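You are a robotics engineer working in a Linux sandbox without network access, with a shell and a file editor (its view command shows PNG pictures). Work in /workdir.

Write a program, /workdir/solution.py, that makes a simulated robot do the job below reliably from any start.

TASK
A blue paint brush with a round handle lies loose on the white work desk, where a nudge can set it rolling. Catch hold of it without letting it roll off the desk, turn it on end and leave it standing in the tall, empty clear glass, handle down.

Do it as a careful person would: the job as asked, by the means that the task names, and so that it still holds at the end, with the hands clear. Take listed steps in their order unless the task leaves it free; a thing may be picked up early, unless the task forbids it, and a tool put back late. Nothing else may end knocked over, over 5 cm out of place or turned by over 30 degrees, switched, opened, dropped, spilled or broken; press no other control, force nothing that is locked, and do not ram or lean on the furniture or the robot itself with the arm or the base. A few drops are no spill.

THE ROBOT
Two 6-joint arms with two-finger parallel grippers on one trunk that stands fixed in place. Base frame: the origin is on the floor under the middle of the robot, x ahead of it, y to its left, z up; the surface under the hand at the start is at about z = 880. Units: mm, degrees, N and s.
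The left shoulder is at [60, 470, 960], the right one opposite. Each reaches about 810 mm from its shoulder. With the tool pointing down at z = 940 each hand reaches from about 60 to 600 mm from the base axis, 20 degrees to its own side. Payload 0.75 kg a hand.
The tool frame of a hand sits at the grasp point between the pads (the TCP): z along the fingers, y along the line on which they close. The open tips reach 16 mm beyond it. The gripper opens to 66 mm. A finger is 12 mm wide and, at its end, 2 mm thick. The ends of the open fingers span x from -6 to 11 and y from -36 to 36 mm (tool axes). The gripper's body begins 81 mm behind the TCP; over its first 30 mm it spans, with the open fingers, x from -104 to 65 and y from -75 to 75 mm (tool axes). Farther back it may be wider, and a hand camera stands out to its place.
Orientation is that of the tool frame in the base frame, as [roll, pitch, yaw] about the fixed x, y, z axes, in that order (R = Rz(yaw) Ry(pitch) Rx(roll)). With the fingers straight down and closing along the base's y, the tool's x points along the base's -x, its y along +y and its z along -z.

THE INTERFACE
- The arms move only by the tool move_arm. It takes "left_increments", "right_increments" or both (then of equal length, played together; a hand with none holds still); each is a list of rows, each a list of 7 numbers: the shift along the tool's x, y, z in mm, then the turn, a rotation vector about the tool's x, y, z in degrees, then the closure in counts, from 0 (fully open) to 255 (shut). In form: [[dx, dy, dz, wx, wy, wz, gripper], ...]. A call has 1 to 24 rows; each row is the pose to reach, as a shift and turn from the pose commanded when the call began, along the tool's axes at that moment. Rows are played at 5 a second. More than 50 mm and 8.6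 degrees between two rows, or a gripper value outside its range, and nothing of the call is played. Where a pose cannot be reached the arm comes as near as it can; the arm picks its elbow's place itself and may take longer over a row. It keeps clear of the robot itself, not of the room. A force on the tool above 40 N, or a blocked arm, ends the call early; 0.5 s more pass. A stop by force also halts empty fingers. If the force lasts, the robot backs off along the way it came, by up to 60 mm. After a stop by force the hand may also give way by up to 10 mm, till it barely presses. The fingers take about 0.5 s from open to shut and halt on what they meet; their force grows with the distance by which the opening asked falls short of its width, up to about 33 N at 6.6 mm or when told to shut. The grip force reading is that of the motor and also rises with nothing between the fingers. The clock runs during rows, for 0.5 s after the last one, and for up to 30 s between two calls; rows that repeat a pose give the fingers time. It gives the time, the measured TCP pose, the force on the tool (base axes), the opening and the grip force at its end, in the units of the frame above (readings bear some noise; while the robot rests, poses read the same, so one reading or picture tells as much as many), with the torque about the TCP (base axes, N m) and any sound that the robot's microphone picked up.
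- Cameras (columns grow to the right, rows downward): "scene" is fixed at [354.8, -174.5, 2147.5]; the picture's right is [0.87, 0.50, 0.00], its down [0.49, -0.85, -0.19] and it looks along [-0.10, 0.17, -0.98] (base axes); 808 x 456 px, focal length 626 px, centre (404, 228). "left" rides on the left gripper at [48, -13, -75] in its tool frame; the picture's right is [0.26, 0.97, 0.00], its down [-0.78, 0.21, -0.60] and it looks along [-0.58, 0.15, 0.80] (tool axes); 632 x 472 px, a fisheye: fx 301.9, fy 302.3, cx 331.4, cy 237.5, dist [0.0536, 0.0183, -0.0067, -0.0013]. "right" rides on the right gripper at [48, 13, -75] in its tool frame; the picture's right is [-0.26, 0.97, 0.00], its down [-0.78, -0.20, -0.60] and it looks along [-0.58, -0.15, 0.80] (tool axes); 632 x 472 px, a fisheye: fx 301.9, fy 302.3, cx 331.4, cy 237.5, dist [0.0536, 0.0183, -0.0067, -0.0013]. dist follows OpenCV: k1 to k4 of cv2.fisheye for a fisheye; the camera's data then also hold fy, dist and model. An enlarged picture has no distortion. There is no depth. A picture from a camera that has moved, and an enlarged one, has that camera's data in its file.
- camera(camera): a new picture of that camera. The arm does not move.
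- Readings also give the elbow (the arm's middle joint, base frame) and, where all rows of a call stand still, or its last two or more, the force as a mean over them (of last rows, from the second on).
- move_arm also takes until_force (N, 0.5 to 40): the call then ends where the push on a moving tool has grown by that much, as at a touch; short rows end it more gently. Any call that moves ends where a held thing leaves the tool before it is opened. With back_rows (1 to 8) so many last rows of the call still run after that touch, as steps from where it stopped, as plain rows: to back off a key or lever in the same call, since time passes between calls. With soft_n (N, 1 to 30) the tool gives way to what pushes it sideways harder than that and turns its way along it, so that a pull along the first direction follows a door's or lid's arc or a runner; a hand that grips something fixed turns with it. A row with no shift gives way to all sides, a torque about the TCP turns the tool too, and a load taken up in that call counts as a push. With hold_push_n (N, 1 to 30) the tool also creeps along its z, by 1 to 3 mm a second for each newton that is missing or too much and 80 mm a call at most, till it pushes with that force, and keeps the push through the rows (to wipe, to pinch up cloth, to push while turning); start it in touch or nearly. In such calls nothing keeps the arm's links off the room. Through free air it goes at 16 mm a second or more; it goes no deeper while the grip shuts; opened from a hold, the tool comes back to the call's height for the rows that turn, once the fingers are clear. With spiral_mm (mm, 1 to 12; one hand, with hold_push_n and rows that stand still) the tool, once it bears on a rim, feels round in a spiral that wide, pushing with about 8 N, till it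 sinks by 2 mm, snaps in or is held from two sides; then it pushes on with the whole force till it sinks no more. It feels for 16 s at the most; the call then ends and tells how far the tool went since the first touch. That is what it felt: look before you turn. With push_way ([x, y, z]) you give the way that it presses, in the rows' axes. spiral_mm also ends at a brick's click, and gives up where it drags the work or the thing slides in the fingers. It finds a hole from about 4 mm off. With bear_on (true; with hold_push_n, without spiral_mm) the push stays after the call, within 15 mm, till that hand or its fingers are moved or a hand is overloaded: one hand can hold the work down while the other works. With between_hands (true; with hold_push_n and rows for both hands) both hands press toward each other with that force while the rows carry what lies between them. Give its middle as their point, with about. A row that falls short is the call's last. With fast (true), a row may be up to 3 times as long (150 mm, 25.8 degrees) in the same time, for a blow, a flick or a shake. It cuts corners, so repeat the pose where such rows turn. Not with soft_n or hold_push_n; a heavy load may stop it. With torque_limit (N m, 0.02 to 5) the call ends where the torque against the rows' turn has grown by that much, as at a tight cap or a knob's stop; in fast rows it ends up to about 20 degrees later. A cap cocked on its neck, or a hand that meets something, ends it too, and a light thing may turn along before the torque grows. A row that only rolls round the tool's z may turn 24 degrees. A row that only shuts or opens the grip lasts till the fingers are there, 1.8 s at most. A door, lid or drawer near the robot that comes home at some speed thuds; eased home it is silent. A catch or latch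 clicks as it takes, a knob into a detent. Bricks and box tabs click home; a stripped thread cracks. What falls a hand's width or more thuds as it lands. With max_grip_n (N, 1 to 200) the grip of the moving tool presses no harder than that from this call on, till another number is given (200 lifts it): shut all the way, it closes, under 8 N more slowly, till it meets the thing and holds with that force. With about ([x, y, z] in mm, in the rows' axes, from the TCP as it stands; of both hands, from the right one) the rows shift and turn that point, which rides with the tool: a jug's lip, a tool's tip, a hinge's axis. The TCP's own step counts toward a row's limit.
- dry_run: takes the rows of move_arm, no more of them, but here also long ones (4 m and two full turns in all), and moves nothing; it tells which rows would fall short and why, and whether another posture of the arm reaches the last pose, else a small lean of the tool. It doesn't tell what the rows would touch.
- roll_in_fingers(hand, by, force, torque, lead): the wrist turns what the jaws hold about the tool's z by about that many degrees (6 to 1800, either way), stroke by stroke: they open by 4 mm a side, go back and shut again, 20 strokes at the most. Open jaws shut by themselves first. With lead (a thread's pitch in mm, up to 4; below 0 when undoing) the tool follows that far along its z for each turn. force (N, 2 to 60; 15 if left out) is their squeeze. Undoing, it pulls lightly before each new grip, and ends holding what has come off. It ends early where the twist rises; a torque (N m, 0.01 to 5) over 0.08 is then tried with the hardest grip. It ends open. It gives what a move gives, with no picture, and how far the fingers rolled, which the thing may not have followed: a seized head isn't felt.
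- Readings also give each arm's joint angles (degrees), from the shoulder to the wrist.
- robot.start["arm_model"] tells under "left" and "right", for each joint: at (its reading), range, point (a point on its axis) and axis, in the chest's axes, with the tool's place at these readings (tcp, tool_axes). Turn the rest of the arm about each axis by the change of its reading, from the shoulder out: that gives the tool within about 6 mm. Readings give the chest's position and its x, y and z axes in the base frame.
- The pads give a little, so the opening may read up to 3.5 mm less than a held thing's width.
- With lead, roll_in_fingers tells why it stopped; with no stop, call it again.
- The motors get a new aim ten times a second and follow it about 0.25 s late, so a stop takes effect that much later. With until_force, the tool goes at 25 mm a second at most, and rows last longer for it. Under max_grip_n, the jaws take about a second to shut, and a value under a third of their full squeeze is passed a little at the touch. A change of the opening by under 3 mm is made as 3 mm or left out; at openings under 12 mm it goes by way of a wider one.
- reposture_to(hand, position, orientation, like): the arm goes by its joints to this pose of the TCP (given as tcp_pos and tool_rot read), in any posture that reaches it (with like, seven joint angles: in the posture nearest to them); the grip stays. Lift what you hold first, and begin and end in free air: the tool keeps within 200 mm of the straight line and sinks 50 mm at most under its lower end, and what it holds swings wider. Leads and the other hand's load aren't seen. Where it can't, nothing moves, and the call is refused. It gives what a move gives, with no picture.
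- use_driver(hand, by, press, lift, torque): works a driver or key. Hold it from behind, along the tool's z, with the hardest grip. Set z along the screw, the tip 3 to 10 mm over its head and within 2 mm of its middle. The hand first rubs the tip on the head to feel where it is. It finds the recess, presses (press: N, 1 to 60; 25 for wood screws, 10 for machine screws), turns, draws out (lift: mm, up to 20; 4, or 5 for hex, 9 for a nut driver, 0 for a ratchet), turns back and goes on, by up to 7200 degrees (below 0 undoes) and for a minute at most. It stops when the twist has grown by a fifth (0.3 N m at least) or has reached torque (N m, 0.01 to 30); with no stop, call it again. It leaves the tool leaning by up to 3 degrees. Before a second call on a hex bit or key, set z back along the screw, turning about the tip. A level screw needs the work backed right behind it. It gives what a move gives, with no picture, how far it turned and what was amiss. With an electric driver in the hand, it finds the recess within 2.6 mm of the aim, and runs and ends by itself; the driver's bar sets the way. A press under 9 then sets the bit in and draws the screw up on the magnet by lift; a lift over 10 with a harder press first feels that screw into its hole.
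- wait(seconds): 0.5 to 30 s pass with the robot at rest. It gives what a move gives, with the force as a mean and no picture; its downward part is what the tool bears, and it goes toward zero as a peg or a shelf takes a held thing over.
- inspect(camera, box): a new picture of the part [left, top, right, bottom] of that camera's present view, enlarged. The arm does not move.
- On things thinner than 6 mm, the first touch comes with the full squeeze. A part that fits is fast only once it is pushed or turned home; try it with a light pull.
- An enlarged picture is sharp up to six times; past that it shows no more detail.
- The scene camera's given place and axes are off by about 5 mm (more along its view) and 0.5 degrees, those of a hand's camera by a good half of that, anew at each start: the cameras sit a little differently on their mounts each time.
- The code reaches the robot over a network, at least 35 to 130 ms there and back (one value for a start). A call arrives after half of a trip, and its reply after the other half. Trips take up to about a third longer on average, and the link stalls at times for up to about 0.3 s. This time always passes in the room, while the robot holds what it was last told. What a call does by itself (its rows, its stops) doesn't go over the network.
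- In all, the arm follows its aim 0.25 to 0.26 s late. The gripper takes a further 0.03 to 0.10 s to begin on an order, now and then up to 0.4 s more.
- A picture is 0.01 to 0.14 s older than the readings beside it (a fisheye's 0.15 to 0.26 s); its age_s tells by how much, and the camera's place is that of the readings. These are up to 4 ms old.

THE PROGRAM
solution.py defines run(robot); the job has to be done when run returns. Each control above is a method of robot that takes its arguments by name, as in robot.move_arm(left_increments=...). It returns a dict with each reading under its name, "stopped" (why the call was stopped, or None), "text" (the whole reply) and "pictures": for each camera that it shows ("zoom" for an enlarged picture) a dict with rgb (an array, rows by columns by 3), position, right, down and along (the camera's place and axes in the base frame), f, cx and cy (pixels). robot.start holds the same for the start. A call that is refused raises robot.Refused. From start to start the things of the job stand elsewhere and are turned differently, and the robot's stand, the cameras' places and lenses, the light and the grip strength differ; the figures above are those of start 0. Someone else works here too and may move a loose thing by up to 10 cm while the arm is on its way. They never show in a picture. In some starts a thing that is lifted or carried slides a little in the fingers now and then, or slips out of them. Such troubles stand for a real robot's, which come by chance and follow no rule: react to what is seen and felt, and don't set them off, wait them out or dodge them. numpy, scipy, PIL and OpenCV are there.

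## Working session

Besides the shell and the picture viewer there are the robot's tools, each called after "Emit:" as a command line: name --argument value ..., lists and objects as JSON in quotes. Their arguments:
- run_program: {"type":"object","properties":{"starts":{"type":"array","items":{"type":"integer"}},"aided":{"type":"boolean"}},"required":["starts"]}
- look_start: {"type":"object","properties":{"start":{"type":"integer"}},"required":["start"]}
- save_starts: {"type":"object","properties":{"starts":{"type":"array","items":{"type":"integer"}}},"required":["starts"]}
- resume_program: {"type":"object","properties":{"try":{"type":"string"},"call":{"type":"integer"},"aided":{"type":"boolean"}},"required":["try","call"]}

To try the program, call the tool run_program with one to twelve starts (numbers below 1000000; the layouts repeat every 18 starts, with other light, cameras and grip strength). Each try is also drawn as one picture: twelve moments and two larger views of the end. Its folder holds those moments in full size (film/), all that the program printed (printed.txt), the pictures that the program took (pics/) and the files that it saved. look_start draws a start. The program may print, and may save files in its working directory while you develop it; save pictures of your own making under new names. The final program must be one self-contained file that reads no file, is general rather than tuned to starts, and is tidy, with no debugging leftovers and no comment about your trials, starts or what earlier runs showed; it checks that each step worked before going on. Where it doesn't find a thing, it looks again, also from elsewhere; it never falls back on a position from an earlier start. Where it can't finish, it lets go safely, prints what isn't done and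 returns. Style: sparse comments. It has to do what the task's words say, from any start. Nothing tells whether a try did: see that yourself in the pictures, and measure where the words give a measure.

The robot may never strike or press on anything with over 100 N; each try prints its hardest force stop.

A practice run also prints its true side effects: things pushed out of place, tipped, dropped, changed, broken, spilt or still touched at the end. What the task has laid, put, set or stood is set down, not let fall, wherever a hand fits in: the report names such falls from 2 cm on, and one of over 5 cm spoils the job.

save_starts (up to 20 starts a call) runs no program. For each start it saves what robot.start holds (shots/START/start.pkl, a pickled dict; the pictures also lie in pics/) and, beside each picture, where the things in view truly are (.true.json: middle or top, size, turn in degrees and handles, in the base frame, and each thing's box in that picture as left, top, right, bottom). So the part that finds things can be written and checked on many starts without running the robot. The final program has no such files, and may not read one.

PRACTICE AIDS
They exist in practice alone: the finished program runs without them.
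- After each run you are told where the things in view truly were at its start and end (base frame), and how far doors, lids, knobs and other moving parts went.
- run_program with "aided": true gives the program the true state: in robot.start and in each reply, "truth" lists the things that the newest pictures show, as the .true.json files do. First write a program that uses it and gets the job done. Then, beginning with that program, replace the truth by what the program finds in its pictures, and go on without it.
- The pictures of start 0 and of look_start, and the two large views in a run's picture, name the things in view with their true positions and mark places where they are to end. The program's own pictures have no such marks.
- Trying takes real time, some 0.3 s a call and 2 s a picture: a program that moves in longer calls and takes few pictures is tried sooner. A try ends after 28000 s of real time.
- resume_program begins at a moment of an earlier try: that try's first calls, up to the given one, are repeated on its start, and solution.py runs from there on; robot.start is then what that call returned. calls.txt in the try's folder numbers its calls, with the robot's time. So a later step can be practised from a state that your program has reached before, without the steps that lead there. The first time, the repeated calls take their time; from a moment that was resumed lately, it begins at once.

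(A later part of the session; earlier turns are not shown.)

Emit:
run_program --starts '[0,16,8]' --aided true

```text
start 0: the program ran to its end; ended at 91 s after 55 calls; force stops 0; side effects: none; picture: runs/008_start0/film.png
truly, at the start (base frame, mm): art brush middle [359.0, 204.0, 885.0], turned 66.0 degrees; jar of brushes top [376.0, -155.0, 894.0], turned -113.0 degrees; tall glass middle [376.0, -155.0, 955.0], turned -113.0 degrees; focal bead middle [500.0, 230.0, 891.0], turned -90.0 degrees; focal bead middle [500.0, 300.0, 891.0], turned -90.0 degrees; focal bead middle [520.0, 265.0, 891.0], turned -90.0 degrees; picked heart charm middle [532.0, -100.0, 887.0], turned -84.0 degrees; picked star charm middle [560.0, -100.0, 887.0], turned -90.0 degrees; cream sorting dish middle [560.0, -100.0, 891.0], turned -90.0 degrees; jewelry pliers middle [593.0, 217.0, 888.0], turned -70.0 degrees; pink pick dish middle [570.0, 60.0, 891.0], turned -90.0 degrees; picked bear charm middle [588.0, -100.0, 887.0], turned -90.0 degrees; wet resin bezel pendant middle [520.0, 400.0, 882.0], turned -70.0 degrees; badge kit middle [533.0, -270.0, 883.0], turned -90.0 degrees; cured resin bezel pendant middle [500.0, 465.0, 882.0], turned -105.0 degrees; felt buffing block middle [635.0, -200.0, 897.0], turned -85.0 degrees
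truly, at the end (base frame, mm): art brush middle [380.0, -136.0, 1005.0], turned 76.0 degrees; jar of brushes top [376.0, -155.0, 894.0], turned -113.0 degrees; tall glass middle [376.0, -155.0, 955.0], turned -113.0 degrees; cured resin bezel pendant middle [500.0, 465.0, 882.0], turned -105.0 degrees; focal bead middle [500.0, 300.0, 891.0], turned -90.0 degrees; wet resin bezel pendant middle [520.0, 400.0, 882.0], turned -70.0 degrees; badge kit middle [523.0, -400.0, 883.0], turned -90.0 degrees; order stand middle [520.0, -530.0, 985.0], turned -90.0 degrees; badge kit middle [531.0, -335.0, 883.0], turned -90.0 degrees; focal bead middle [520.0, 265.0, 891.0], turned -90.0 degrees; focal bead middle [500.0, 230.0, 891.0], turned -90.0 degrees; badge kit middle [533.0, -270.0, 883.0], turned -90.0 degrees; green finished dish middle [525.0, 570.0, 891.0], turned -90.0 degrees; badge press lever middle [699.0, -387.0, 1128.0], turned to -0.0 degrees (shut 0.0, open 55.0); letter stamping press letter dial middle [666.0, -525.0, 1007.0], turned to 0.0 degrees (shut 0.0, open 300.0); jewelry pliers middle [593.0, 217.0, 888.0], turned -70.0 degrees
truly, parts that move: badge press lever turns from 0 (shut) to 55 (open) degrees: -0 at the start, -0 to -0 on the way, -0 at the end; badge press ram slides from 0 (shut) to 48 (open) mm: -0 at the start, -0 to -0 on the way, -0 at the end; bead scale tare button slides from 0 (shut) to 2 (open) mm: -0 at the start, -0 to -0 on the way, -0 at the end; label maker power switch turns from 0 (shut) to 36 (open) degrees: -0 at the start, -0 to -0 on the way, -0 at the end; label maker print button slides from 0 (shut) to 3 (open) mm: -0 at the start, -0 to -0 on the way, -0 at the end; letter stamping press letter dial turns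 from 0 (shut) to 300 (open) degrees: 0 at the start, 0 to 0 on the way, 0 at the end

start 16: the program ran to its end; ended at 1 s after 1 calls; force stops 0; side effects: none; picture: runs/008_start16/film.png
truly, at the start (base frame, mm): art brush middle [326.0, 189.0, 885.0], turned -175.0 degrees; jar of brushes top [261.0, 86.0, 894.0], turned 171.0 degrees; tall glass middle [261.0, 86.0, 955.0], turned 171.0 degrees; focal bead middle [500.0, 350.0, 891.0], turned -90.0 degrees; picked heart charm middle [532.0, -50.0, 887.0], turned -84.0 degrees; focal bead middle [520.0, 315.0, 891.0], turned -90.0 degrees; wet resin bezel pendant middle [520.0, 450.0, 882.0], turned -70.0 degrees; focal bead middle [500.0, 280.0, 891.0], turned -90.0 degrees; cured resin bezel pendant middle [500.0, 515.0, 882.0], turned -105.0 degrees; picked star charm middle [560.0, -50.0, 887.0], turned -90.0 degrees; cream sorting dish middle [560.0, -50.0, 891.0], turned -90.0 degrees; picked bear charm middle [588.0, -50.0, 887.0], turned -90.0 degrees; jewelry pliers middle [593.0, 267.0, 888.0], turned -70.0 degrees; pink pick dish middle [570.0, 110.0, 891.0], turned -90.0 degrees; badge kit middle [533.0, -220.0, 883.0], turned -90.0 degrees; green finished dish middle [525.0, 620.0, 891.0], turned -90.0 degrees
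truly, at the end (base frame, mm): art brush middle [326.0, 189.0, 885.0], turned -175.0 degrees; jar of brushes top [261.0, 86.0, 894.0], turned 171.0 degrees; tall glass middle [261.0, 86.0, 955.0], turned 171.0 degrees; picked heart charm middle [532.0, -50.0, 887.0], turned -84.0 degrees; picked star charm middle [560.0, -50.0, 887.0], turned -90.0 degrees; cream sorting dish middle [560.0, -50.0, 891.0], turned -90.0 degrees; focal bead middle [500.0, 350.0, 891.0], turned -90.0 degrees; picked bear charm middle [588.0, -50.0, 887.0], turned -90.0 degrees; wet resin bezel pendant middle [520.0, 450.0, 882.0], turned -70.0 degrees; cured resin bezel pendant middle [500.0, 515.0, 882.0], turned -105.0 degrees; focal bead middle [500.0, 280.0, 891.0], turned -90.0 degrees; focal bead middle [520.0, 315.0, 891.0], turned -90.0 degrees; pink pick dish middle [570.0, 110.0, 891.0], turned -90.0 degrees; badge kit middle [533.0, -220.0, 883.0], turned -90.0 degrees; badge kit middle [531.0, -285.0, 883.0], turned -90.0 degrees; felt buffing block middle [635.0, -150.0, 897.0], turned -85.0 degrees

start 8: the program ran to its end; ended at 103 s after 65 calls; force stops 0; side effects: none; picture: runs/008_start8/film.png
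truly, at the start (base frame, mm): art brush middle [395.0, 162.0, 885.0], turned -131.0 degrees; jar of brushes top [349.0, -216.0, 894.0], turned 25.0 degrees; tall glass middle [349.0, -216.0, 955.0], turned 25.0 degrees; focal bead middle [500.0, 180.0, 891.0], turned -90.0 degrees; picked heart charm middle [532.0, -150.0, 887.0], turned -84.0 degrees; focal bead middle [500.0, 250.0, 891.0], turned -90.0 degrees; focal bead middle [520.0, 215.0, 891.0], turned -90.0 degrees; picked star charm middle [560.0, -150.0, 887.0], turned -90.0 degrees; cream sorting dish middle [560.0, -150.0, 891.0], turned -90.0 degrees; pink pick dish middle [570.0, 10.0, 891.0], turned -90.0 degrees; picked bear charm middle [588.0, -150.0, 887.0], turned -90.0 degrees; jewelry pliers middle [593.0, 167.0, 888.0], turned -70.0 degrees; badge kit middle [533.0, -320.0, 883.0], turned -90.0 degrees; wet resin bezel pendant middle [520.0, 350.0, 882.0], turned -70.0 degrees; felt buffing block middle [635.0, -250.0, 897.0], turned -85.0 degrees; cured resin bezel pendant middle [500.0, 415.0, 882.0], turned -105.0 degrees
truly, at the end (base frame, mm): art brush middle [354.0, -228.0, 1001.0], turned -88.0 degrees; jar of brushes top [349.0, -216.0, 894.0], turned 25.0 degrees; tall glass middle [349.0, -216.0, 955.0], turned 25.0 degrees; cured resin bezel pendant middle [500.0, 415.0, 882.0], turned -105.0 degrees; ordered wristlet middle [520.0, -633.0, 1021.0], turned 0.0 degrees; badge kit middle [523.0, -450.0, 883.0], turned -90.0 degrees; badge kit middle [531.0, -385.0, 883.0], turned -90.0 degrees; wet resin bezel pendant middle [520.0, 350.0, 882.0], turned -70.0 degrees; badge kit middle [533.0, -320.0, 883.0], turned -90.0 degrees; focal bead middle [500.0, 250.0, 891.0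], turned -90.0 degrees; order stand middle [520.0, -580.0, 985.0], turned -90.0 degrees; green finished dish middle [525.0, 520.0, 891.0], turned -90.0 degrees; focal bead middle [520.0, 215.0, 891.0], turned -90.0 degrees; focal bead middle [500.0, 180.0, 891.0], turned -90.0 degrees; badge press lever middle [699.0, -437.0, 1128.0], turned to -0.0 degrees (shut 0.0, open 55.0); picked heart charm middle [532.0, -150.0, 887.0], turned -84.0 degrees
truly, parts that move: badge press lever turns from 0 (shut) to 55 (open) degrees: -0 at the start, -0 to -0 on the way, -0 at the end; eyelet press lever turns from 0 (shut) to 55 (open) degrees: -0 at the start, -0 to -0 on the way, -0 at the end; badge press ram slides from 0 (shut) to 48 (open) mm: -0 at the start, -0 to -0 on the way, -0 at the end; bead scale tare button slides from 0 (shut) to 2 (open) mm: -0 at the start, -0 to -0 on the way, -0 at the end; label maker power switch turns from 0 (shut) to 36 (open) degrees: -0 at the start, -0 to -0 on the way, -0 at the end
```

```bash
cd /workdir; grep -v '^ *$' runs/008_start0/printed.txt | cut -c1-190 | tail -24; echo; grep -v '^ *$' runs/008_start16/printed.txt | cut -c1-200; echo; grep -v '^ *$\|rim_out\|upright\|insp\|move r' runs/008_start8/printed.txt | cut -c1-200 | sed -n '4,70p'
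```

```text
     rim_outline (0.9, (array([ 372.9, -146.1, 1030. ]), 30.929667517900658))
     upright_rod 15.4
#43 68.9 move r n14 d[ -74.9 -142.1   44. ] p[ 364.1 -307.2 1167.8] f[-14.8  -3.2 -13.5] gap65.9 gf0.1 B[375, -154, 1020] y-123 t90 z[907, 1133] G[376, -155] t0
#44 68.9 insp right B[375, -154, 1020] y-123 t90 z[907, 1133] G[376, -155] t0
     rim_outline (0.88, (array([ 374.7, -150.8, 1030. ]), 31.244131588567523))
     upright_rod 20.9
     triangulate end[ 370.1 -155.5  904.8] mid[ 368.6 -154.6 1017.3] axis[-0.01, 0.01, 1.0] az150 miss 0.2 | vs expected [ 0.9  0.3 -2.5] [-0.7 -0.2 -0. ]
#45 70.5 move l n4 d[6.3 0.8 3.3] p[ 369.7 -145.8 1060.3] f[-12.   13.3  -0.9] gap7.0 gf24.9 B[374, -154, 1013] y-52 t89 z[900, 1125] G[376, -155] t0
#46 71.7 move l n3 d[3.3 1.5 1.8] p[ 370.8 -146.5 1058.5] f[ 1.7 -2.8  4.2] gap7.0 gf24.9 B[376, -155, 1011] y-53 t89 z[899, 1124] G[376, -155] t0
#47 73.5 move l n5 d[0. 0. 0.] p[ 371.5 -146.5 1057.2] f[ 3.4 -3.7  4.2] gap18.1 gf0.0 B[380, -136, 1005] y76 t99 z[893, 1117] G[376, -155] t0
#48 75.5 move l n5 d[0. 0. 0.] p[ 371.8 -145.6 1056. ] f[-10.   12.5  -2. ] gap65.9 gf0.1 B[380, -136, 1005] y76 t99 z[893, 1117] G[376, -155] t0
#49 78.2 move l n10 d[ 18.1  -0.7 -78.9] p[ 369.7  -68.9 1046.2] f[ 11.9 -16.2  -1.6] gap65.9 gf0.0 B[380, -136, 1005] y76 t99 z[893, 1117] G[376, -155] t0
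#50 78.2 insp right B[380, -136, 1005] y76 t99 z[893, 1117] G[376, -155] t0
     rim_outline (0.88, (array([ 374.8, -150.5, 1030. ]), 31.206538308596265))
     upright_rod 22.4
#51 81.7 move r n14 d[-84.9 143.2  -3. ] p[ 228.1 -235.  1221.1] f[ 9.6  8.9 14.9] gap65.9 gf0.1 B[380, -136, 1005] y76 t99 z[893, 1117] G[376, -155] t0
#52 81.7 insp right B[380, -136, 1005] y76 t99 z[893, 1117] G[376, -155] t0
     rim_outline (0.94, (array([ 373.1, -145.8, 1030. ]), 31.069423852354824))
     upright_rod 17.1
     triangulate end[ 368.3 -156.4  889.5] mid[ 371.7 -138.  1000.5] axis[0.03, 0.16, 0.99] az79 miss 0.6 | vs expected [-0.8 -1.4 -4.5] [ 1.8  9.4 -0.8]
#53 84.2 move r n8 d[  56.6 -187.3   39.8] p[ 277.1 -408.6 1140.5] f[10.1  4.1 10.8] gap65.9 gf0.0 B[380, -136, 1005] y76 t99 z[893, 1117] G[376, -155] t0
#54 89.6 move l n24 d[  91.3  -62.8 -460.5] p[ 294.2  391.6 1142. ] f[10.6 -3.   6.8] gap65.9 gf0.1 B[380, -136, 1005] y76 t99 z[893, 1117] G[376, -155] t0
#55 90.6 move l n2 d[17.7 14.1 -5.6] p[ 282.4  413.7 1146. ] f[ 9.8 -3.9  6.7] gap65.9 gf0.1 B[380, -136, 1005] y76 t99 z[893, 1117] G[376, -155] t0
The brush stands in the glass, handle down.

#1 1.4 move l n4 d[89.5 11.5  7.8] p[ 282.9  410.8 1138.3] f[11.2 -1.7 10.3] gap66.0 gf0.1 B[326, 189, 885] y-175 t0 z[880, 890] G[261, 86] t0
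Starting afresh: no clear way for the right arm.
Starting afresh: no clear way for the right arm.
Starting afresh: no clear way for the right arm.
Starting afresh: no clear way for the right arm.
Starting afresh: no clear way for the right arm.
Starting afresh: no clear way for the right arm.
Not done: the brush isn't standing in the glass (too many attempts failed).

     lying_brush end[483.  256.8 884.5] mid[408.6 172.4 884.5] axis[-0.66, -0.75, 0.0] az-131
     plan_grasp ('left', (158.0, 1, 18, 0, True))
#7 15.4 move l n20 d[-163.4 -238.   108.9] p[ 373.6  138.9 1031.6] f[-10.3  16.4  -6. ] gap38.0 gf0.0 B[395, 162, 885] y-131 t0 z[880, 890] G[349, -216] t0
#8 15.4 came left B[395, 162, 885] y-131 t0 z[880, 890] G[349, -216] t0
     lying_brush end[482.  251.6 884.5] mid[407.3 167.5 884.5] axis[-0.66, -0.75, 0.0] az-132
#9 17.6 move l n7 d[-31.1   6.2  73.4] p[377.5 127.5 955.9] f[ 2.2 -3.1  6.7] gap38.0 gf0.1 B[395, 162, 885] y-131 t0 z[880, 890] G[349, -216] t0
#10 17.6 came left B[395, 162, 885] y-131 t0 z[880, 890] G[349, -216] t0
     lying_brush end[479.8 244.7 884.5] mid[403.8 161.7 884.5] axis[-0.68, -0.74, 0.0] az-132
#11 19.1 move l n4 d[-19.4  -4.2  38.7] p[370.8 124.9 913.2] f[ 2.3 -2.7  5.6] gap38.0 gf0.1 B[395, 162, 885] y-131 t0 z[880, 890] G[349, -216] t0
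#12 19.1 came left B[395, 162, 885] y-131 t0 z[880, 890] G[349, -216] t0
     lying_brush end[478.5 239.8 884.5] mid[401.8 157.5 884.5] axis[-0.68, -0.73, 0.0] az-133
#13 21.1 move l n11 d[-13.3   0.4  26.3] p[367.3 124.6 901.3] f[-6.4  9.  -2.3] gap38.0 gf0.0 STOP stopped in row 7 (left hand): the force on the tool changed by as much as was asked; the c B[395, 162
#14 21.1 came left B[395, 162, 885] y-131 t0 z[880, 890] G[349, -216] t0
     lying_brush end[477.7 238.3 884.5] mid[401.  156.  884.5] axis[-0.68, -0.73, 0.0] az-133
#15 22.4 move l n2 d[0. 0. 0.] p[367.1 124.5 901.3] f[ 0.3 -0.6 -0.6] gap18.1 gf0.0 B[395, 162, 885] y-131 t0 z[880, 890] G[349, -216] t0
#16 23.7 move l n4 d[-1.5  0.   4.8] p[367.1 124.5 901.2] f[-3.8  4.5 -2.6] gap18.1 gf0.1 STOP stopped in row 4 (left hand): the force on the tool changed by as much as was asked; the c B[395, 162, 88
#17 25.7 move l n6 d[0. 0. 0.] p[367.2 124.7 901.2] f[ 2.  -4.   1.6] gap6.9 gf24.0 B[395, 162, 885] y-132 t2 z[879, 891] G[349, -216] t0
#18 28.1 move l n9 d[ 18.5  -0.6 -57.1] p[366.9 126.9 948.2] f[-0.3  1.7 -8.1] gap6.9 gf24.0 B[393, 163, 923] y-132 t14 z[892, 954] G[349, -216] t0
     plan_views (Entry(bearing=-90.25773570716395, tilt=15), [array([ 245.6, -274.8, 1190.2]), array([ 358. , -361.1, 1165.6]), array([ 292.9, -323.1, 1190.2]), array([ 199.5, -166.4, 1225.5])])
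#19 29.5 move l n3 d[  9.6  -1.  -28.4] p[367.2 127.  978.1] f[-0.8  1.5 -9.4] gap6.9 gf23.9 B[394, 162, 953] y-132 t14 z[922, 984] G[349, -216] t0
#20 33.5 move l n17 d[ -51.6  126.8 -345.4] p[ 360.8  -84.8 1280.5] f[ 2.2 -2.1 -5. ] gap6.9 gf23.3 B[366, -109, 1247] y87 t117 z[1144, 1349] G[349, -216] t0
#21 34.9 move l n4 d[55.8 -0.3  1.4] p[ 361.4  -84.3 1230.9] f[ 16.1 -18.1   5.3] gap6.9 gf24.2 B[372, -108, 1196] y90 t118 z[1095, 1298] G[349, -216] t0
#22 35.9 move l n2 d[ 6.2 -1.5 -1.5] p[ 359.7  -82.4 1224.4] f[ 15.3 -18.3   5.4] gap6.9 gf24.8 B[370, -106, 1189] y89 t118 z[1088, 1291] G[349, -216] t0
     triangulate end[ 382.1 -156.3 1092.1] mid[ 385.  -103.3 1191.3] axis[0.03, 0.47, 0.88] az87 miss 0.1 | vs expected [ 22.8 -20.3  17.3] [ 1.4 12.  -4.8]
#27 44.2 move l n11 d[ 23.3 -26.   87.6] p[ 329.3 -160.1 1216.2] f[-15.8  24.5 -13.3] gap6.9 gf23.9 B[334, -177, 1175] y95 t106 z[1066, 1285] G[349, -216] t0
#28 45.4 move l n3 d[16.1  2.8 12.6] p[ 332.1 -168.  1198.4] f[-11.2  17.3  -7. ] gap7.1 gf24.4 B[336, -184, 1156] y90 t105 z[1046, 1266] G[349, -216] t0
     triangulate end[ 346.5 -209.8 1049.6] mid[ 347.5 -182.8 1158.8] axis[0.01, 0.24, 0.97] az88 miss 0.1 | vs expected [-12.1  -0.2  -3. ] [ 0.5 -0.7  0.2]
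#32 50.3 move l n3 d[-0.5 11.7 -2.4] p[ 342.4 -166.7 1201.1] f[-8.8 11.3 -3.7] gap6.9 gf23.7 B[346, -181, 1159] y91 t103 z[1048, 1270] G[349, -216] t0
     triangulate end[ 358.3 -203.  1049.9] mid[ 359.  -179.9 1160.1] axis[0.01, 0.2, 0.98] az88 miss 0.3 | vs expected [ 1.   8.1 -3.2] [ 0.  -3.1  0.7]
#36 55.8 move l n6 d[41.3 -1.  20.8] p[ 347.5 -177.8 1142.6] f[ 13.1 -16.6   6.8] gap6.9 gf23.7 B[355, -191, 1100] y90 t102 z[989, 1211] G[349, -216] t0
#37 56.8 move l n2 d[-12.   -4.1  -5. ] p[ 345.3 -179.8 1140.2] f[ 20.4 -26.5   5.5] gap6.9 gf24.1 B[353, -194, 1098] y90 t102 z[987, 1209] G[349, -216] t0
#38 58.0 move l n3 d[-13.7  -1.9  -7.6] p[ 343.3 -176.5 1153.9] f[ 10.  -14.3  -1.2] gap6.9 gf24.0 B[351, -191, 1111] y93 t102 z[1000, 1222] G[349, -216] t0
     triangulate end[ 363.4 -212.6 1001.5] mid[ 362.6 -188.9 1111.5] axis[-0.01, 0.21, 0.98] az92 miss 0.3 | vs expected [ 3.6  0.3 -1.8] [-0.4  0.2 -0. ]
#42 63.5 move l n6 d[37.7 -4.3 27.8] p[ 336.6 -187.7 1138.6] f[-16.5  26.9  -9.8] gap6.9 gf23.9 B[344, -200, 1094] y98 t99 z[983, 1206] G[349, -216] t0
#43 64.7 move l n3 d[23.8  2.1 13.9] p[ 340.6 -193.5 1111.3] f[-16.7  27.7  -7.6] gap6.9 gf23.9 B[347, -202, 1066] y88 t94 z[954, 1179] G[349, -216] t0
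     triangulate end[ 357.4 -208.2  949.8] mid[ 356.6 -199.7 1062. ] axis[-0.01, 0.08, 1.0] az95 miss 0.4 | vs expected [-2.   6.3 -4.6] [-0.6 -2.2  0.2]
#47 70.2 move l n6 d[34.5  2.2 25.7] p[ 342.3 -206.  1069.1] f[-15.2  26.7  -5.3] gap6.9 gf24.1 B[349, -212, 1023] y79 t92 z[910, 1135] G[349, -216] t0
     triangulate end[ 358.5 -212.2  906.2] mid[ 359.2 -208.1 1018.6] axis[0.01, 0.04, 1.0] az80 miss 0.9 | vs expected [-0.9 -0.2 -0.9] [ 0.7  0.7 -0. ]
#51 75.5 move l n5 d[ 4.7 -0.3  6.8] p[ 342.7 -211.4 1069.1] f[-0.8  1.   3.7] gap6.9 gf24.0 B[349, -217, 1023] y142 t90 z[910, 1135] G[349, -216] t0
#52 76.9 move l n4 d[ 6.6 -1.   2.4] p[ 341.9 -212.7 1053.6] f[-4.3  6.1 -0.7] gap6.9 gf23.7 B[348, -216, 1006] y-74 t89 z[894, 1119] G[349, -216] t0
#53 78.7 move l n5 d[0. 0. 0.] p[ 341.7 -212.2 1044.9] f[ 6.  -9.4  1.4] gap18.1 gf0.0 B[344, -216, 1006] y-139 t89 z[894, 1119] G[349, -216] t0
#54 80.7 move l n5 d[0. 0. 0.] p[ 341.8 -212.4 1044.6] f[-6.1  9.8 -3.3] gap65.7 gf0.1 B[330, -213, 1005] y177 t90 z[893, 1117] G[349, -216] t0
#55 83.2 move l n10 d[ 25.5  -1.  -76.8] p[ 340.6 -135.2 1044.5] f[ 15.2 -22.7   0.7] gap65.7 gf0.0 B[334, -198, 1006] y-152 t86 z[894, 1118] G[349, -215] t1
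     triangulate end[ 360.9 -190.9  907.2] mid[ 346.1 -215.1 1016.1] axis[-0.13, -0.21, 0.97] az-122 miss 1.1 | vs expected [ 1.5 19.8 13.2] [ -7.5 -12.3  -1.8]
#64 98.0 move l n3 d[-26.7   0.1 -13.8] p[ 341.9 -133.  1070.5] f[-1.1 -0.5 -8.5] gap65.7 gf0.1 B[354, -228, 1001] y-88 t69 z[894, 1107] G[349, -216] t0
#65 102.8 move l n21 d[ 191.6  -75.2 -511.4] p[ 279.1  414.7 1144.5] f[10.8 -2.4  7.4] gap65.7 gf0.0 B[354, -228, 1001] y-88 t69 z[894, 1107] G[349, -216] t0
The brush stands in the glass, handle down.
```

```bash
cd /workdir; wc -l dev/parts/*; cat dev/parts/10_head.py dev/parts/20_vision.py dev/parts/25_measure.py
```

```text
   62 dev/parts/10_head.py
  172 dev/parts/20_vision.py
   51 dev/parts/25_measure.py
  167 dev/parts/30_arm.py
  147 dev/parts/40_plan.py
  304 dev/parts/50_job.py
  903 total
"""Pick up the blue paint brush and stand it, handle down, in the tall glass."""
import itertools
from collections import namedtuple

import cv2
import numpy as np
from scipy.optimize import least_squares
from scipy.spatial import cKDTree
from scipy.spatial.transform import Rotation

X, Y, Z = np.eye(3)
DESK = 880.0
GLASS_RADIUS, RIM_RADIUS, GLASS_HEIGHT, GLASS_DEPTH = 32.0, 30.7, 150.0, 136.0
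RIM = DESK + GLASS_HEIGHT
HANDLE, FERRULE, BRISTLES, BRUSH_RADIUS = 167.0, 30.0, 28.0, 4.5
CAMERA_AXES = ("right", "down", "along")

# end: the handle's free end; axis: unit vector from there toward the bristles.
Brush = namedtuple("Brush", "end axis")


class Setback(Exception):
    """A step went wrong; the job can be taken up again from a fresh look."""


class Trouble(Exception):
    """The job can't be finished."""


def norm(v):
    return float(np.linalg.norm(v))


def unit(v):
    return np.asarray(v, float) / norm(v)


def flat(v):
    return np.asarray(v, float) * [1, 1, 0]


def turn(axis, degrees):
    return Rotation.from_rotvec(unit(axis) * np.radians(degrees)).as_matrix()


def angle_between(a, b):
    return float(np.degrees(Rotation.from_matrix(a.T @ b).magnitude()))


def heading(degrees):
    return np.array([np.cos(np.radians(degrees)), np.sin(np.radians(degrees)), 0.0])


def azimuth(v):
    return float(np.degrees(np.arctan2(v[1], v[0])))


def frame(z, x):
    z = unit(z)
    x = unit(x - z * np.dot(x, z))
    return np.column_stack([x, np.cross(z, x), z])


# ---------------------------------------------------------------- seeing

def project(pic, points):
    v = points - pic["position"]
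    x, y, z = v @ pic["right"], v @ pic["down"], v @ pic["along"]
    if pic.get("model") == "fisheye":
        r = np.maximum(np.hypot(x, y), 1e-6)
        t = np.minimum(np.arctan2(r, z), 1.4)
        gain = t * np.polyval([*pic["dist"][::-1], 1.0], t * t) / r
    else:
        gain = 1 / np.maximum(z, 1e-3)
    return pic["cx"] + pic["f"] * x * gain, pic["cy"] + pic.get("fy", pic["f"]) * y * gain


def disc(diameter):
    size = int(diameter) | 1
    return cv2.getStructuringElement(cv2.MORPH_ELLIPSE, (size, size))


class Patch:
    """A picture laid onto a plane of the room, one pixel to the millimetre, the desk made white."""

    def __init__(self, pic, centre, half, across=X, along=Y):
        self.centre, self.half, self.axes = np.asarray(centre, float), int(half), np.array([across, along])
        grid = np.arange(2 * self.half + 1)
        u, v = project(pic, self.place(np.stack(np.meshgrid(grid, grid), -1)))
        rows, columns = pic["rgb"].shape[:2]
        self.seen = (u >= 1) & (u <= columns - 2) & (v >= 1) & (v <= rows - 2)
        u, v = (np.clip(a, -9, 9999).astype(np.float32) for a in (u, v))
        rgb = cv2.remap(pic["rgb"].astype(np.float32), u, v, cv2.INTER_LINEAR, borderMode=cv2.BORDER_REPLICATE)
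        self.rgb = rgb / self.white(rgb[self.seen]) * self.seen[..., None]

    @staticmethod
    def white(pixels):
        if len(pixels) < 100:
            return np.full(3, 255.0)
        level = pixels.min(1)
        low, high = np.percentile(level, [75, 96])
        return np.maximum(np.median(pixels[(level >= low) & (level <= high)], 0), 40)

    def place(self, pixels):
        return self.centre + (np.asarray(pixels, float) - self.half) @ self.axes

    def sample(self, image, points):
        pixels = np.round((points - self.centre) @ self.axes.T + self.half).astype(int)
        pixels = np.clip(pixels, 0, 2 * self.half)
        return image[pixels[..., 1], pixels[..., 0]]

    def blue(self):
        r, g, b = np.moveaxis(self.rgb, -1, 0)
        return (b - r > 0.07 + 0.2 * b) & (b - g > 0.03 + 0.12 * b) & (g - r > -0.02)

    def brown(self):
        r, g, b = np.moveaxis(self.rgb, -1, 0)
        return (r - b > 0.08 + 0.2 * r) & (r > g) & (g - b > 0.2 * (r - b))

    def bare_desk(self):
        high, low = self.rgb.max(-1), self.rgb.min(-1)
        return (low > 0.42) & (high - low < 0.17 * high)


def blue_rods(patch):
    """Thin straight blue things, as pairs of end points on the patch's plane."""
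    mask = patch.blue().astype(np.uint8)
    wide = cv2.morphologyEx(cv2.morphologyEx(mask, cv2.MORPH_CLOSE, disc(3)), cv2.MORPH_OPEN, disc(17))
    mask[cv2.dilate(wide, disc(9)) > 0] = 0
    count, labels = cv2.connectedComponents(cv2.dilate(mask, disc(3)))
    pixels = np.argwhere(mask)[:, ::-1].astype(float)
    owner = labels[mask > 0]
    sizes = np.bincount(owner, minlength=count)
    rods, used = [], np.zeros(len(pixels), bool)
    for label in np.argsort(-sizes)[:12]:
        part = owner == label
        if sizes[label] < 60 or used[part].mean() > 0.5:
            continue
        for _ in range(4):
            middle = pixels[part].mean(0)
            way, side = np.linalg.svd(pixels[part] - middle, full_matrices=False)[2]
            t = (pixels - middle) @ way
            near = np.abs((pixels - middle) @ side) < 7
            steps = np.sort(t[near])
            runs = np.split(steps, np.flatnonzero(np.diff(steps) > 12) + 1)
            run = max(runs, key=len)
            if len(run) < 30:
                break
            part = near & (t >= run[0]) & (t <= run[-1])
        else:
            used |= part
            length = run[-1] - run[0]
            if length > 45 and 2 < part.sum() / length < 12:
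                rods.append((patch.place(middle + way * run[1]), patch.place(middle + way * run[-2])))
    return rods


def lying_brush(pic, centre, half):
    """The brush on the desk. Its bristles tell the ends apart and fix the ferrule's place."""
    patch = Patch(pic, flat(centre) + Z * (DESK + BRUSH_RADIUS), half)
    brown, blue = patch.brown(), patch.blue()
    best, best_score = None, 0.0
    for rod in blue_rods(patch):
        length = norm(rod[1] - rod[0])
        if not 55 < length < 1.3 * HANDLE:
            continue
        for tail, neck in (rod, rod[::-1]):
            axis = unit(neck - tail)
            side = np.cross(Z, axis)

            def strip(image, start, stop, half_width):
                points = (neck + np.arange(start, stop)[:, None, None] * axis
                          + np.arange(-half_width, half_width + 1)[:, None] * side)
                return patch.sample(image, points)

            tuft = strip(brown, FERRULE - 4, FERRULE + BRISTLES - 4, 4).any(1).mean()
            coloured_ferrule = strip(brown, 3, FERRULE - 8, 2).mean()
            thick = strip(blue, -40, -10, 7).sum(1).mean()
            thin = strip(blue, 10 - length, 40 - length, 7).sum(1).mean()
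            whole = abs(length / HANDLE - 1) < 0.2
            score = tuft * (1 - coloured_ferrule) + (np.clip(1.5 * (thick - thin) / max(thick, 1), -0.8, 0.8) if whole else 0)
            score *= min(1.0, 0.5 + length / (2 * HANDLE))
            if thick > 4.5 and score > max(best_score, 0.35):
                best, best_score = Brush(neck - axis * HANDLE, axis), score
    return best


def rim_outline(pic, centre, half):
    """The glass's rim, a thin dark ring: (share of it that shows, its points on the rim's plane)."""
    patch = Patch(pic, flat(centre) + Z * RIM, half)
    grey = cv2.GaussianBlur(patch.rgb.max(-1), (0, 0), 0.6)
    around = cv2.morphologyEx(grey, cv2.MORPH_CLOSE, disc(7))
    dark = (around - grey) / (around + 0.15)
    line = np.clip((dark - 0.06) / 0.12, 0, 1)
    loose = cv2.dilate(line, disc(5))
    offsets = np.hypot(*np.meshgrid(np.arange(-46, 47), np.arange(-46, 47)))

    def ring(image, radius):
        kernel = (np.abs(offsets - radius) < 0.8).astype(np.float32)
        return cv2.filter2D(image, -1, kernel / kernel.sum(), borderType=cv2.BORDER_CONSTANT)

    votes = np.max([ring(loose, RIM_RADIUS * k) for k in (0.9, 1.0, 1.1)], 0) - 0.7 * ring(loose, RIM_RADIUS + 11)
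    phi = np.linspace(0, 2 * np.pi, 72, endpoint=False)
    spokes = np.column_stack([np.cos(phi), np.sin(phi)])
    basis = np.column_stack([np.ones(72), spokes, np.cos(2 * phi), np.sin(2 * phi)])
    radii = np.arange(RIM_RADIUS - 10, RIM_RADIUS + 10, 0.25)
    picks = (np.random.default_rng(0).integers(0, 15, (400, 5)) + np.arange(5) * 14
             + np.arange(400)[:, None]) % 72
    best = (0.0, None)
    for _ in range(8):
        _, top, _, peak = cv2.minMaxLoc(votes)
        if top < 0.15:
            break
        cv2.circle(votes, peak, 12, -1.0, -1)
        grid = (peak + spokes[:, None] * radii[:, None]).astype(np.float32)
        profile = cv2.remap(dark, grid[..., 0], grid[..., 1], cv2.INTER_CUBIC)
        found, strong = radii[profile.argmax(1)], profile.max(1) > 0.1
        shapes = np.einsum("nij,nj->ni", np.linalg.pinv(basis[picks]), found[picks])
        sound = (np.abs(shapes[:, 0] / RIM_RADIUS - 1) < 0.17) & (np.hypot(*shapes[:, 3:].T) < 3.5)
        hits = (np.abs(shapes @ basis.T - found) < 1.0) & strong & sound[:, None]
        good = hits[hits.sum(1).argmax()]
        if good.sum() < 20:
            continue
        good = (np.abs(basis @ np.linalg.lstsq(basis[good], found[good], rcond=None)[0] - found) < 1.0) & strong
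        if good.mean() > best[0]:
            best = (float(good.mean()), patch.place(peak + spokes[good] * found[good, None]))
    return best


def circle_centre(points):
    a = np.column_stack([2 * points[:, :2], np.ones(len(points))])
    x, y, c = np.linalg.lstsq(a, (points[:, :2] ** 2).sum(1), rcond=None)[0]
    return np.array([x, y, RIM]), float(np.sqrt(c + x * x + y * y))


def registered(pic, outline, glass):
    """The picture with its camera's pose corrected so that the rim falls on the glass."""
    rays = outline - pic["position"]

    def corrected(x):
        return Rotation.from_rotvec(np.radians(x[:3])).as_matrix(), pic["position"] + x[3:]

    def misfit(x):
        spin, position = corrected(x)
        turned = rays @ spin.T
        hits = position + turned * ((RIM - position[2]) / turned[:, 2:])
        off = np.linalg.norm(hits[:, :2] - glass[:2], axis=1) - RIM_RADIUS
        return np.concatenate([off / 0.6, x[:3] / 4, x[3:] / 15])

    shift = glass - circle_centre(outline)[0]
    spin, position = corrected(least_squares(misfit, np.concatenate([np.zeros(3), shift])).x)
    return dict(pic, position=position, **{key: spin @ pic[key] for key in CAMERA_AXES})


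def upright_rod(pic, expected):
    """The handle near where it is expected: (camera, ray to its lower end, ray to its upper end)."""
    middle = expected.end + expected.axis * HANDLE / 2
    across = unit(np.cross(expected.axis, middle - pic["position"]))
    patch = Patch(pic, middle, 170, across, expected.axis)
    best, least = None, np.inf
    for rod in blue_rods(patch):
        low, high = sorted(rod, key=lambda point: point @ expected.axis)
        length = norm(high - low)
        off = abs(((low + high) / 2 - middle) @ across)
        if length < 1.5 * HANDLE and unit(high - low) @ expected.axis > 0.75 and off < 90 and off - length < least:
            best, least = (pic["position"], unit(low - pic["position"]), unit(high - pic["position"])), off - length
    return best


def triangulate(sightings, expected):
    """The brush that fits the sightings best, and by how many millimetres it misses them."""
    tilts = frame(expected.axis, X + Y)[:, :2]

    def brush_for(x):
        return Brush(expected.end + x[:3], unit(expected.axis + tilts @ x[3:]))

    def misses(x):
        brush, out = brush_for(x), []
        for camera, low, high in sightings:
            out += [*np.cross(brush.end - camera, low), (brush.end - camera) @ unit(np.cross(high, brush.axis))]
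        return np.array(out)

    x = least_squares(lambda x: np.concatenate([misses(x), x[:3] / 30, x[3:] / 0.2]), np.zeros(5)).x
    return brush_for(x), float(np.abs(misses(x)).max())
```

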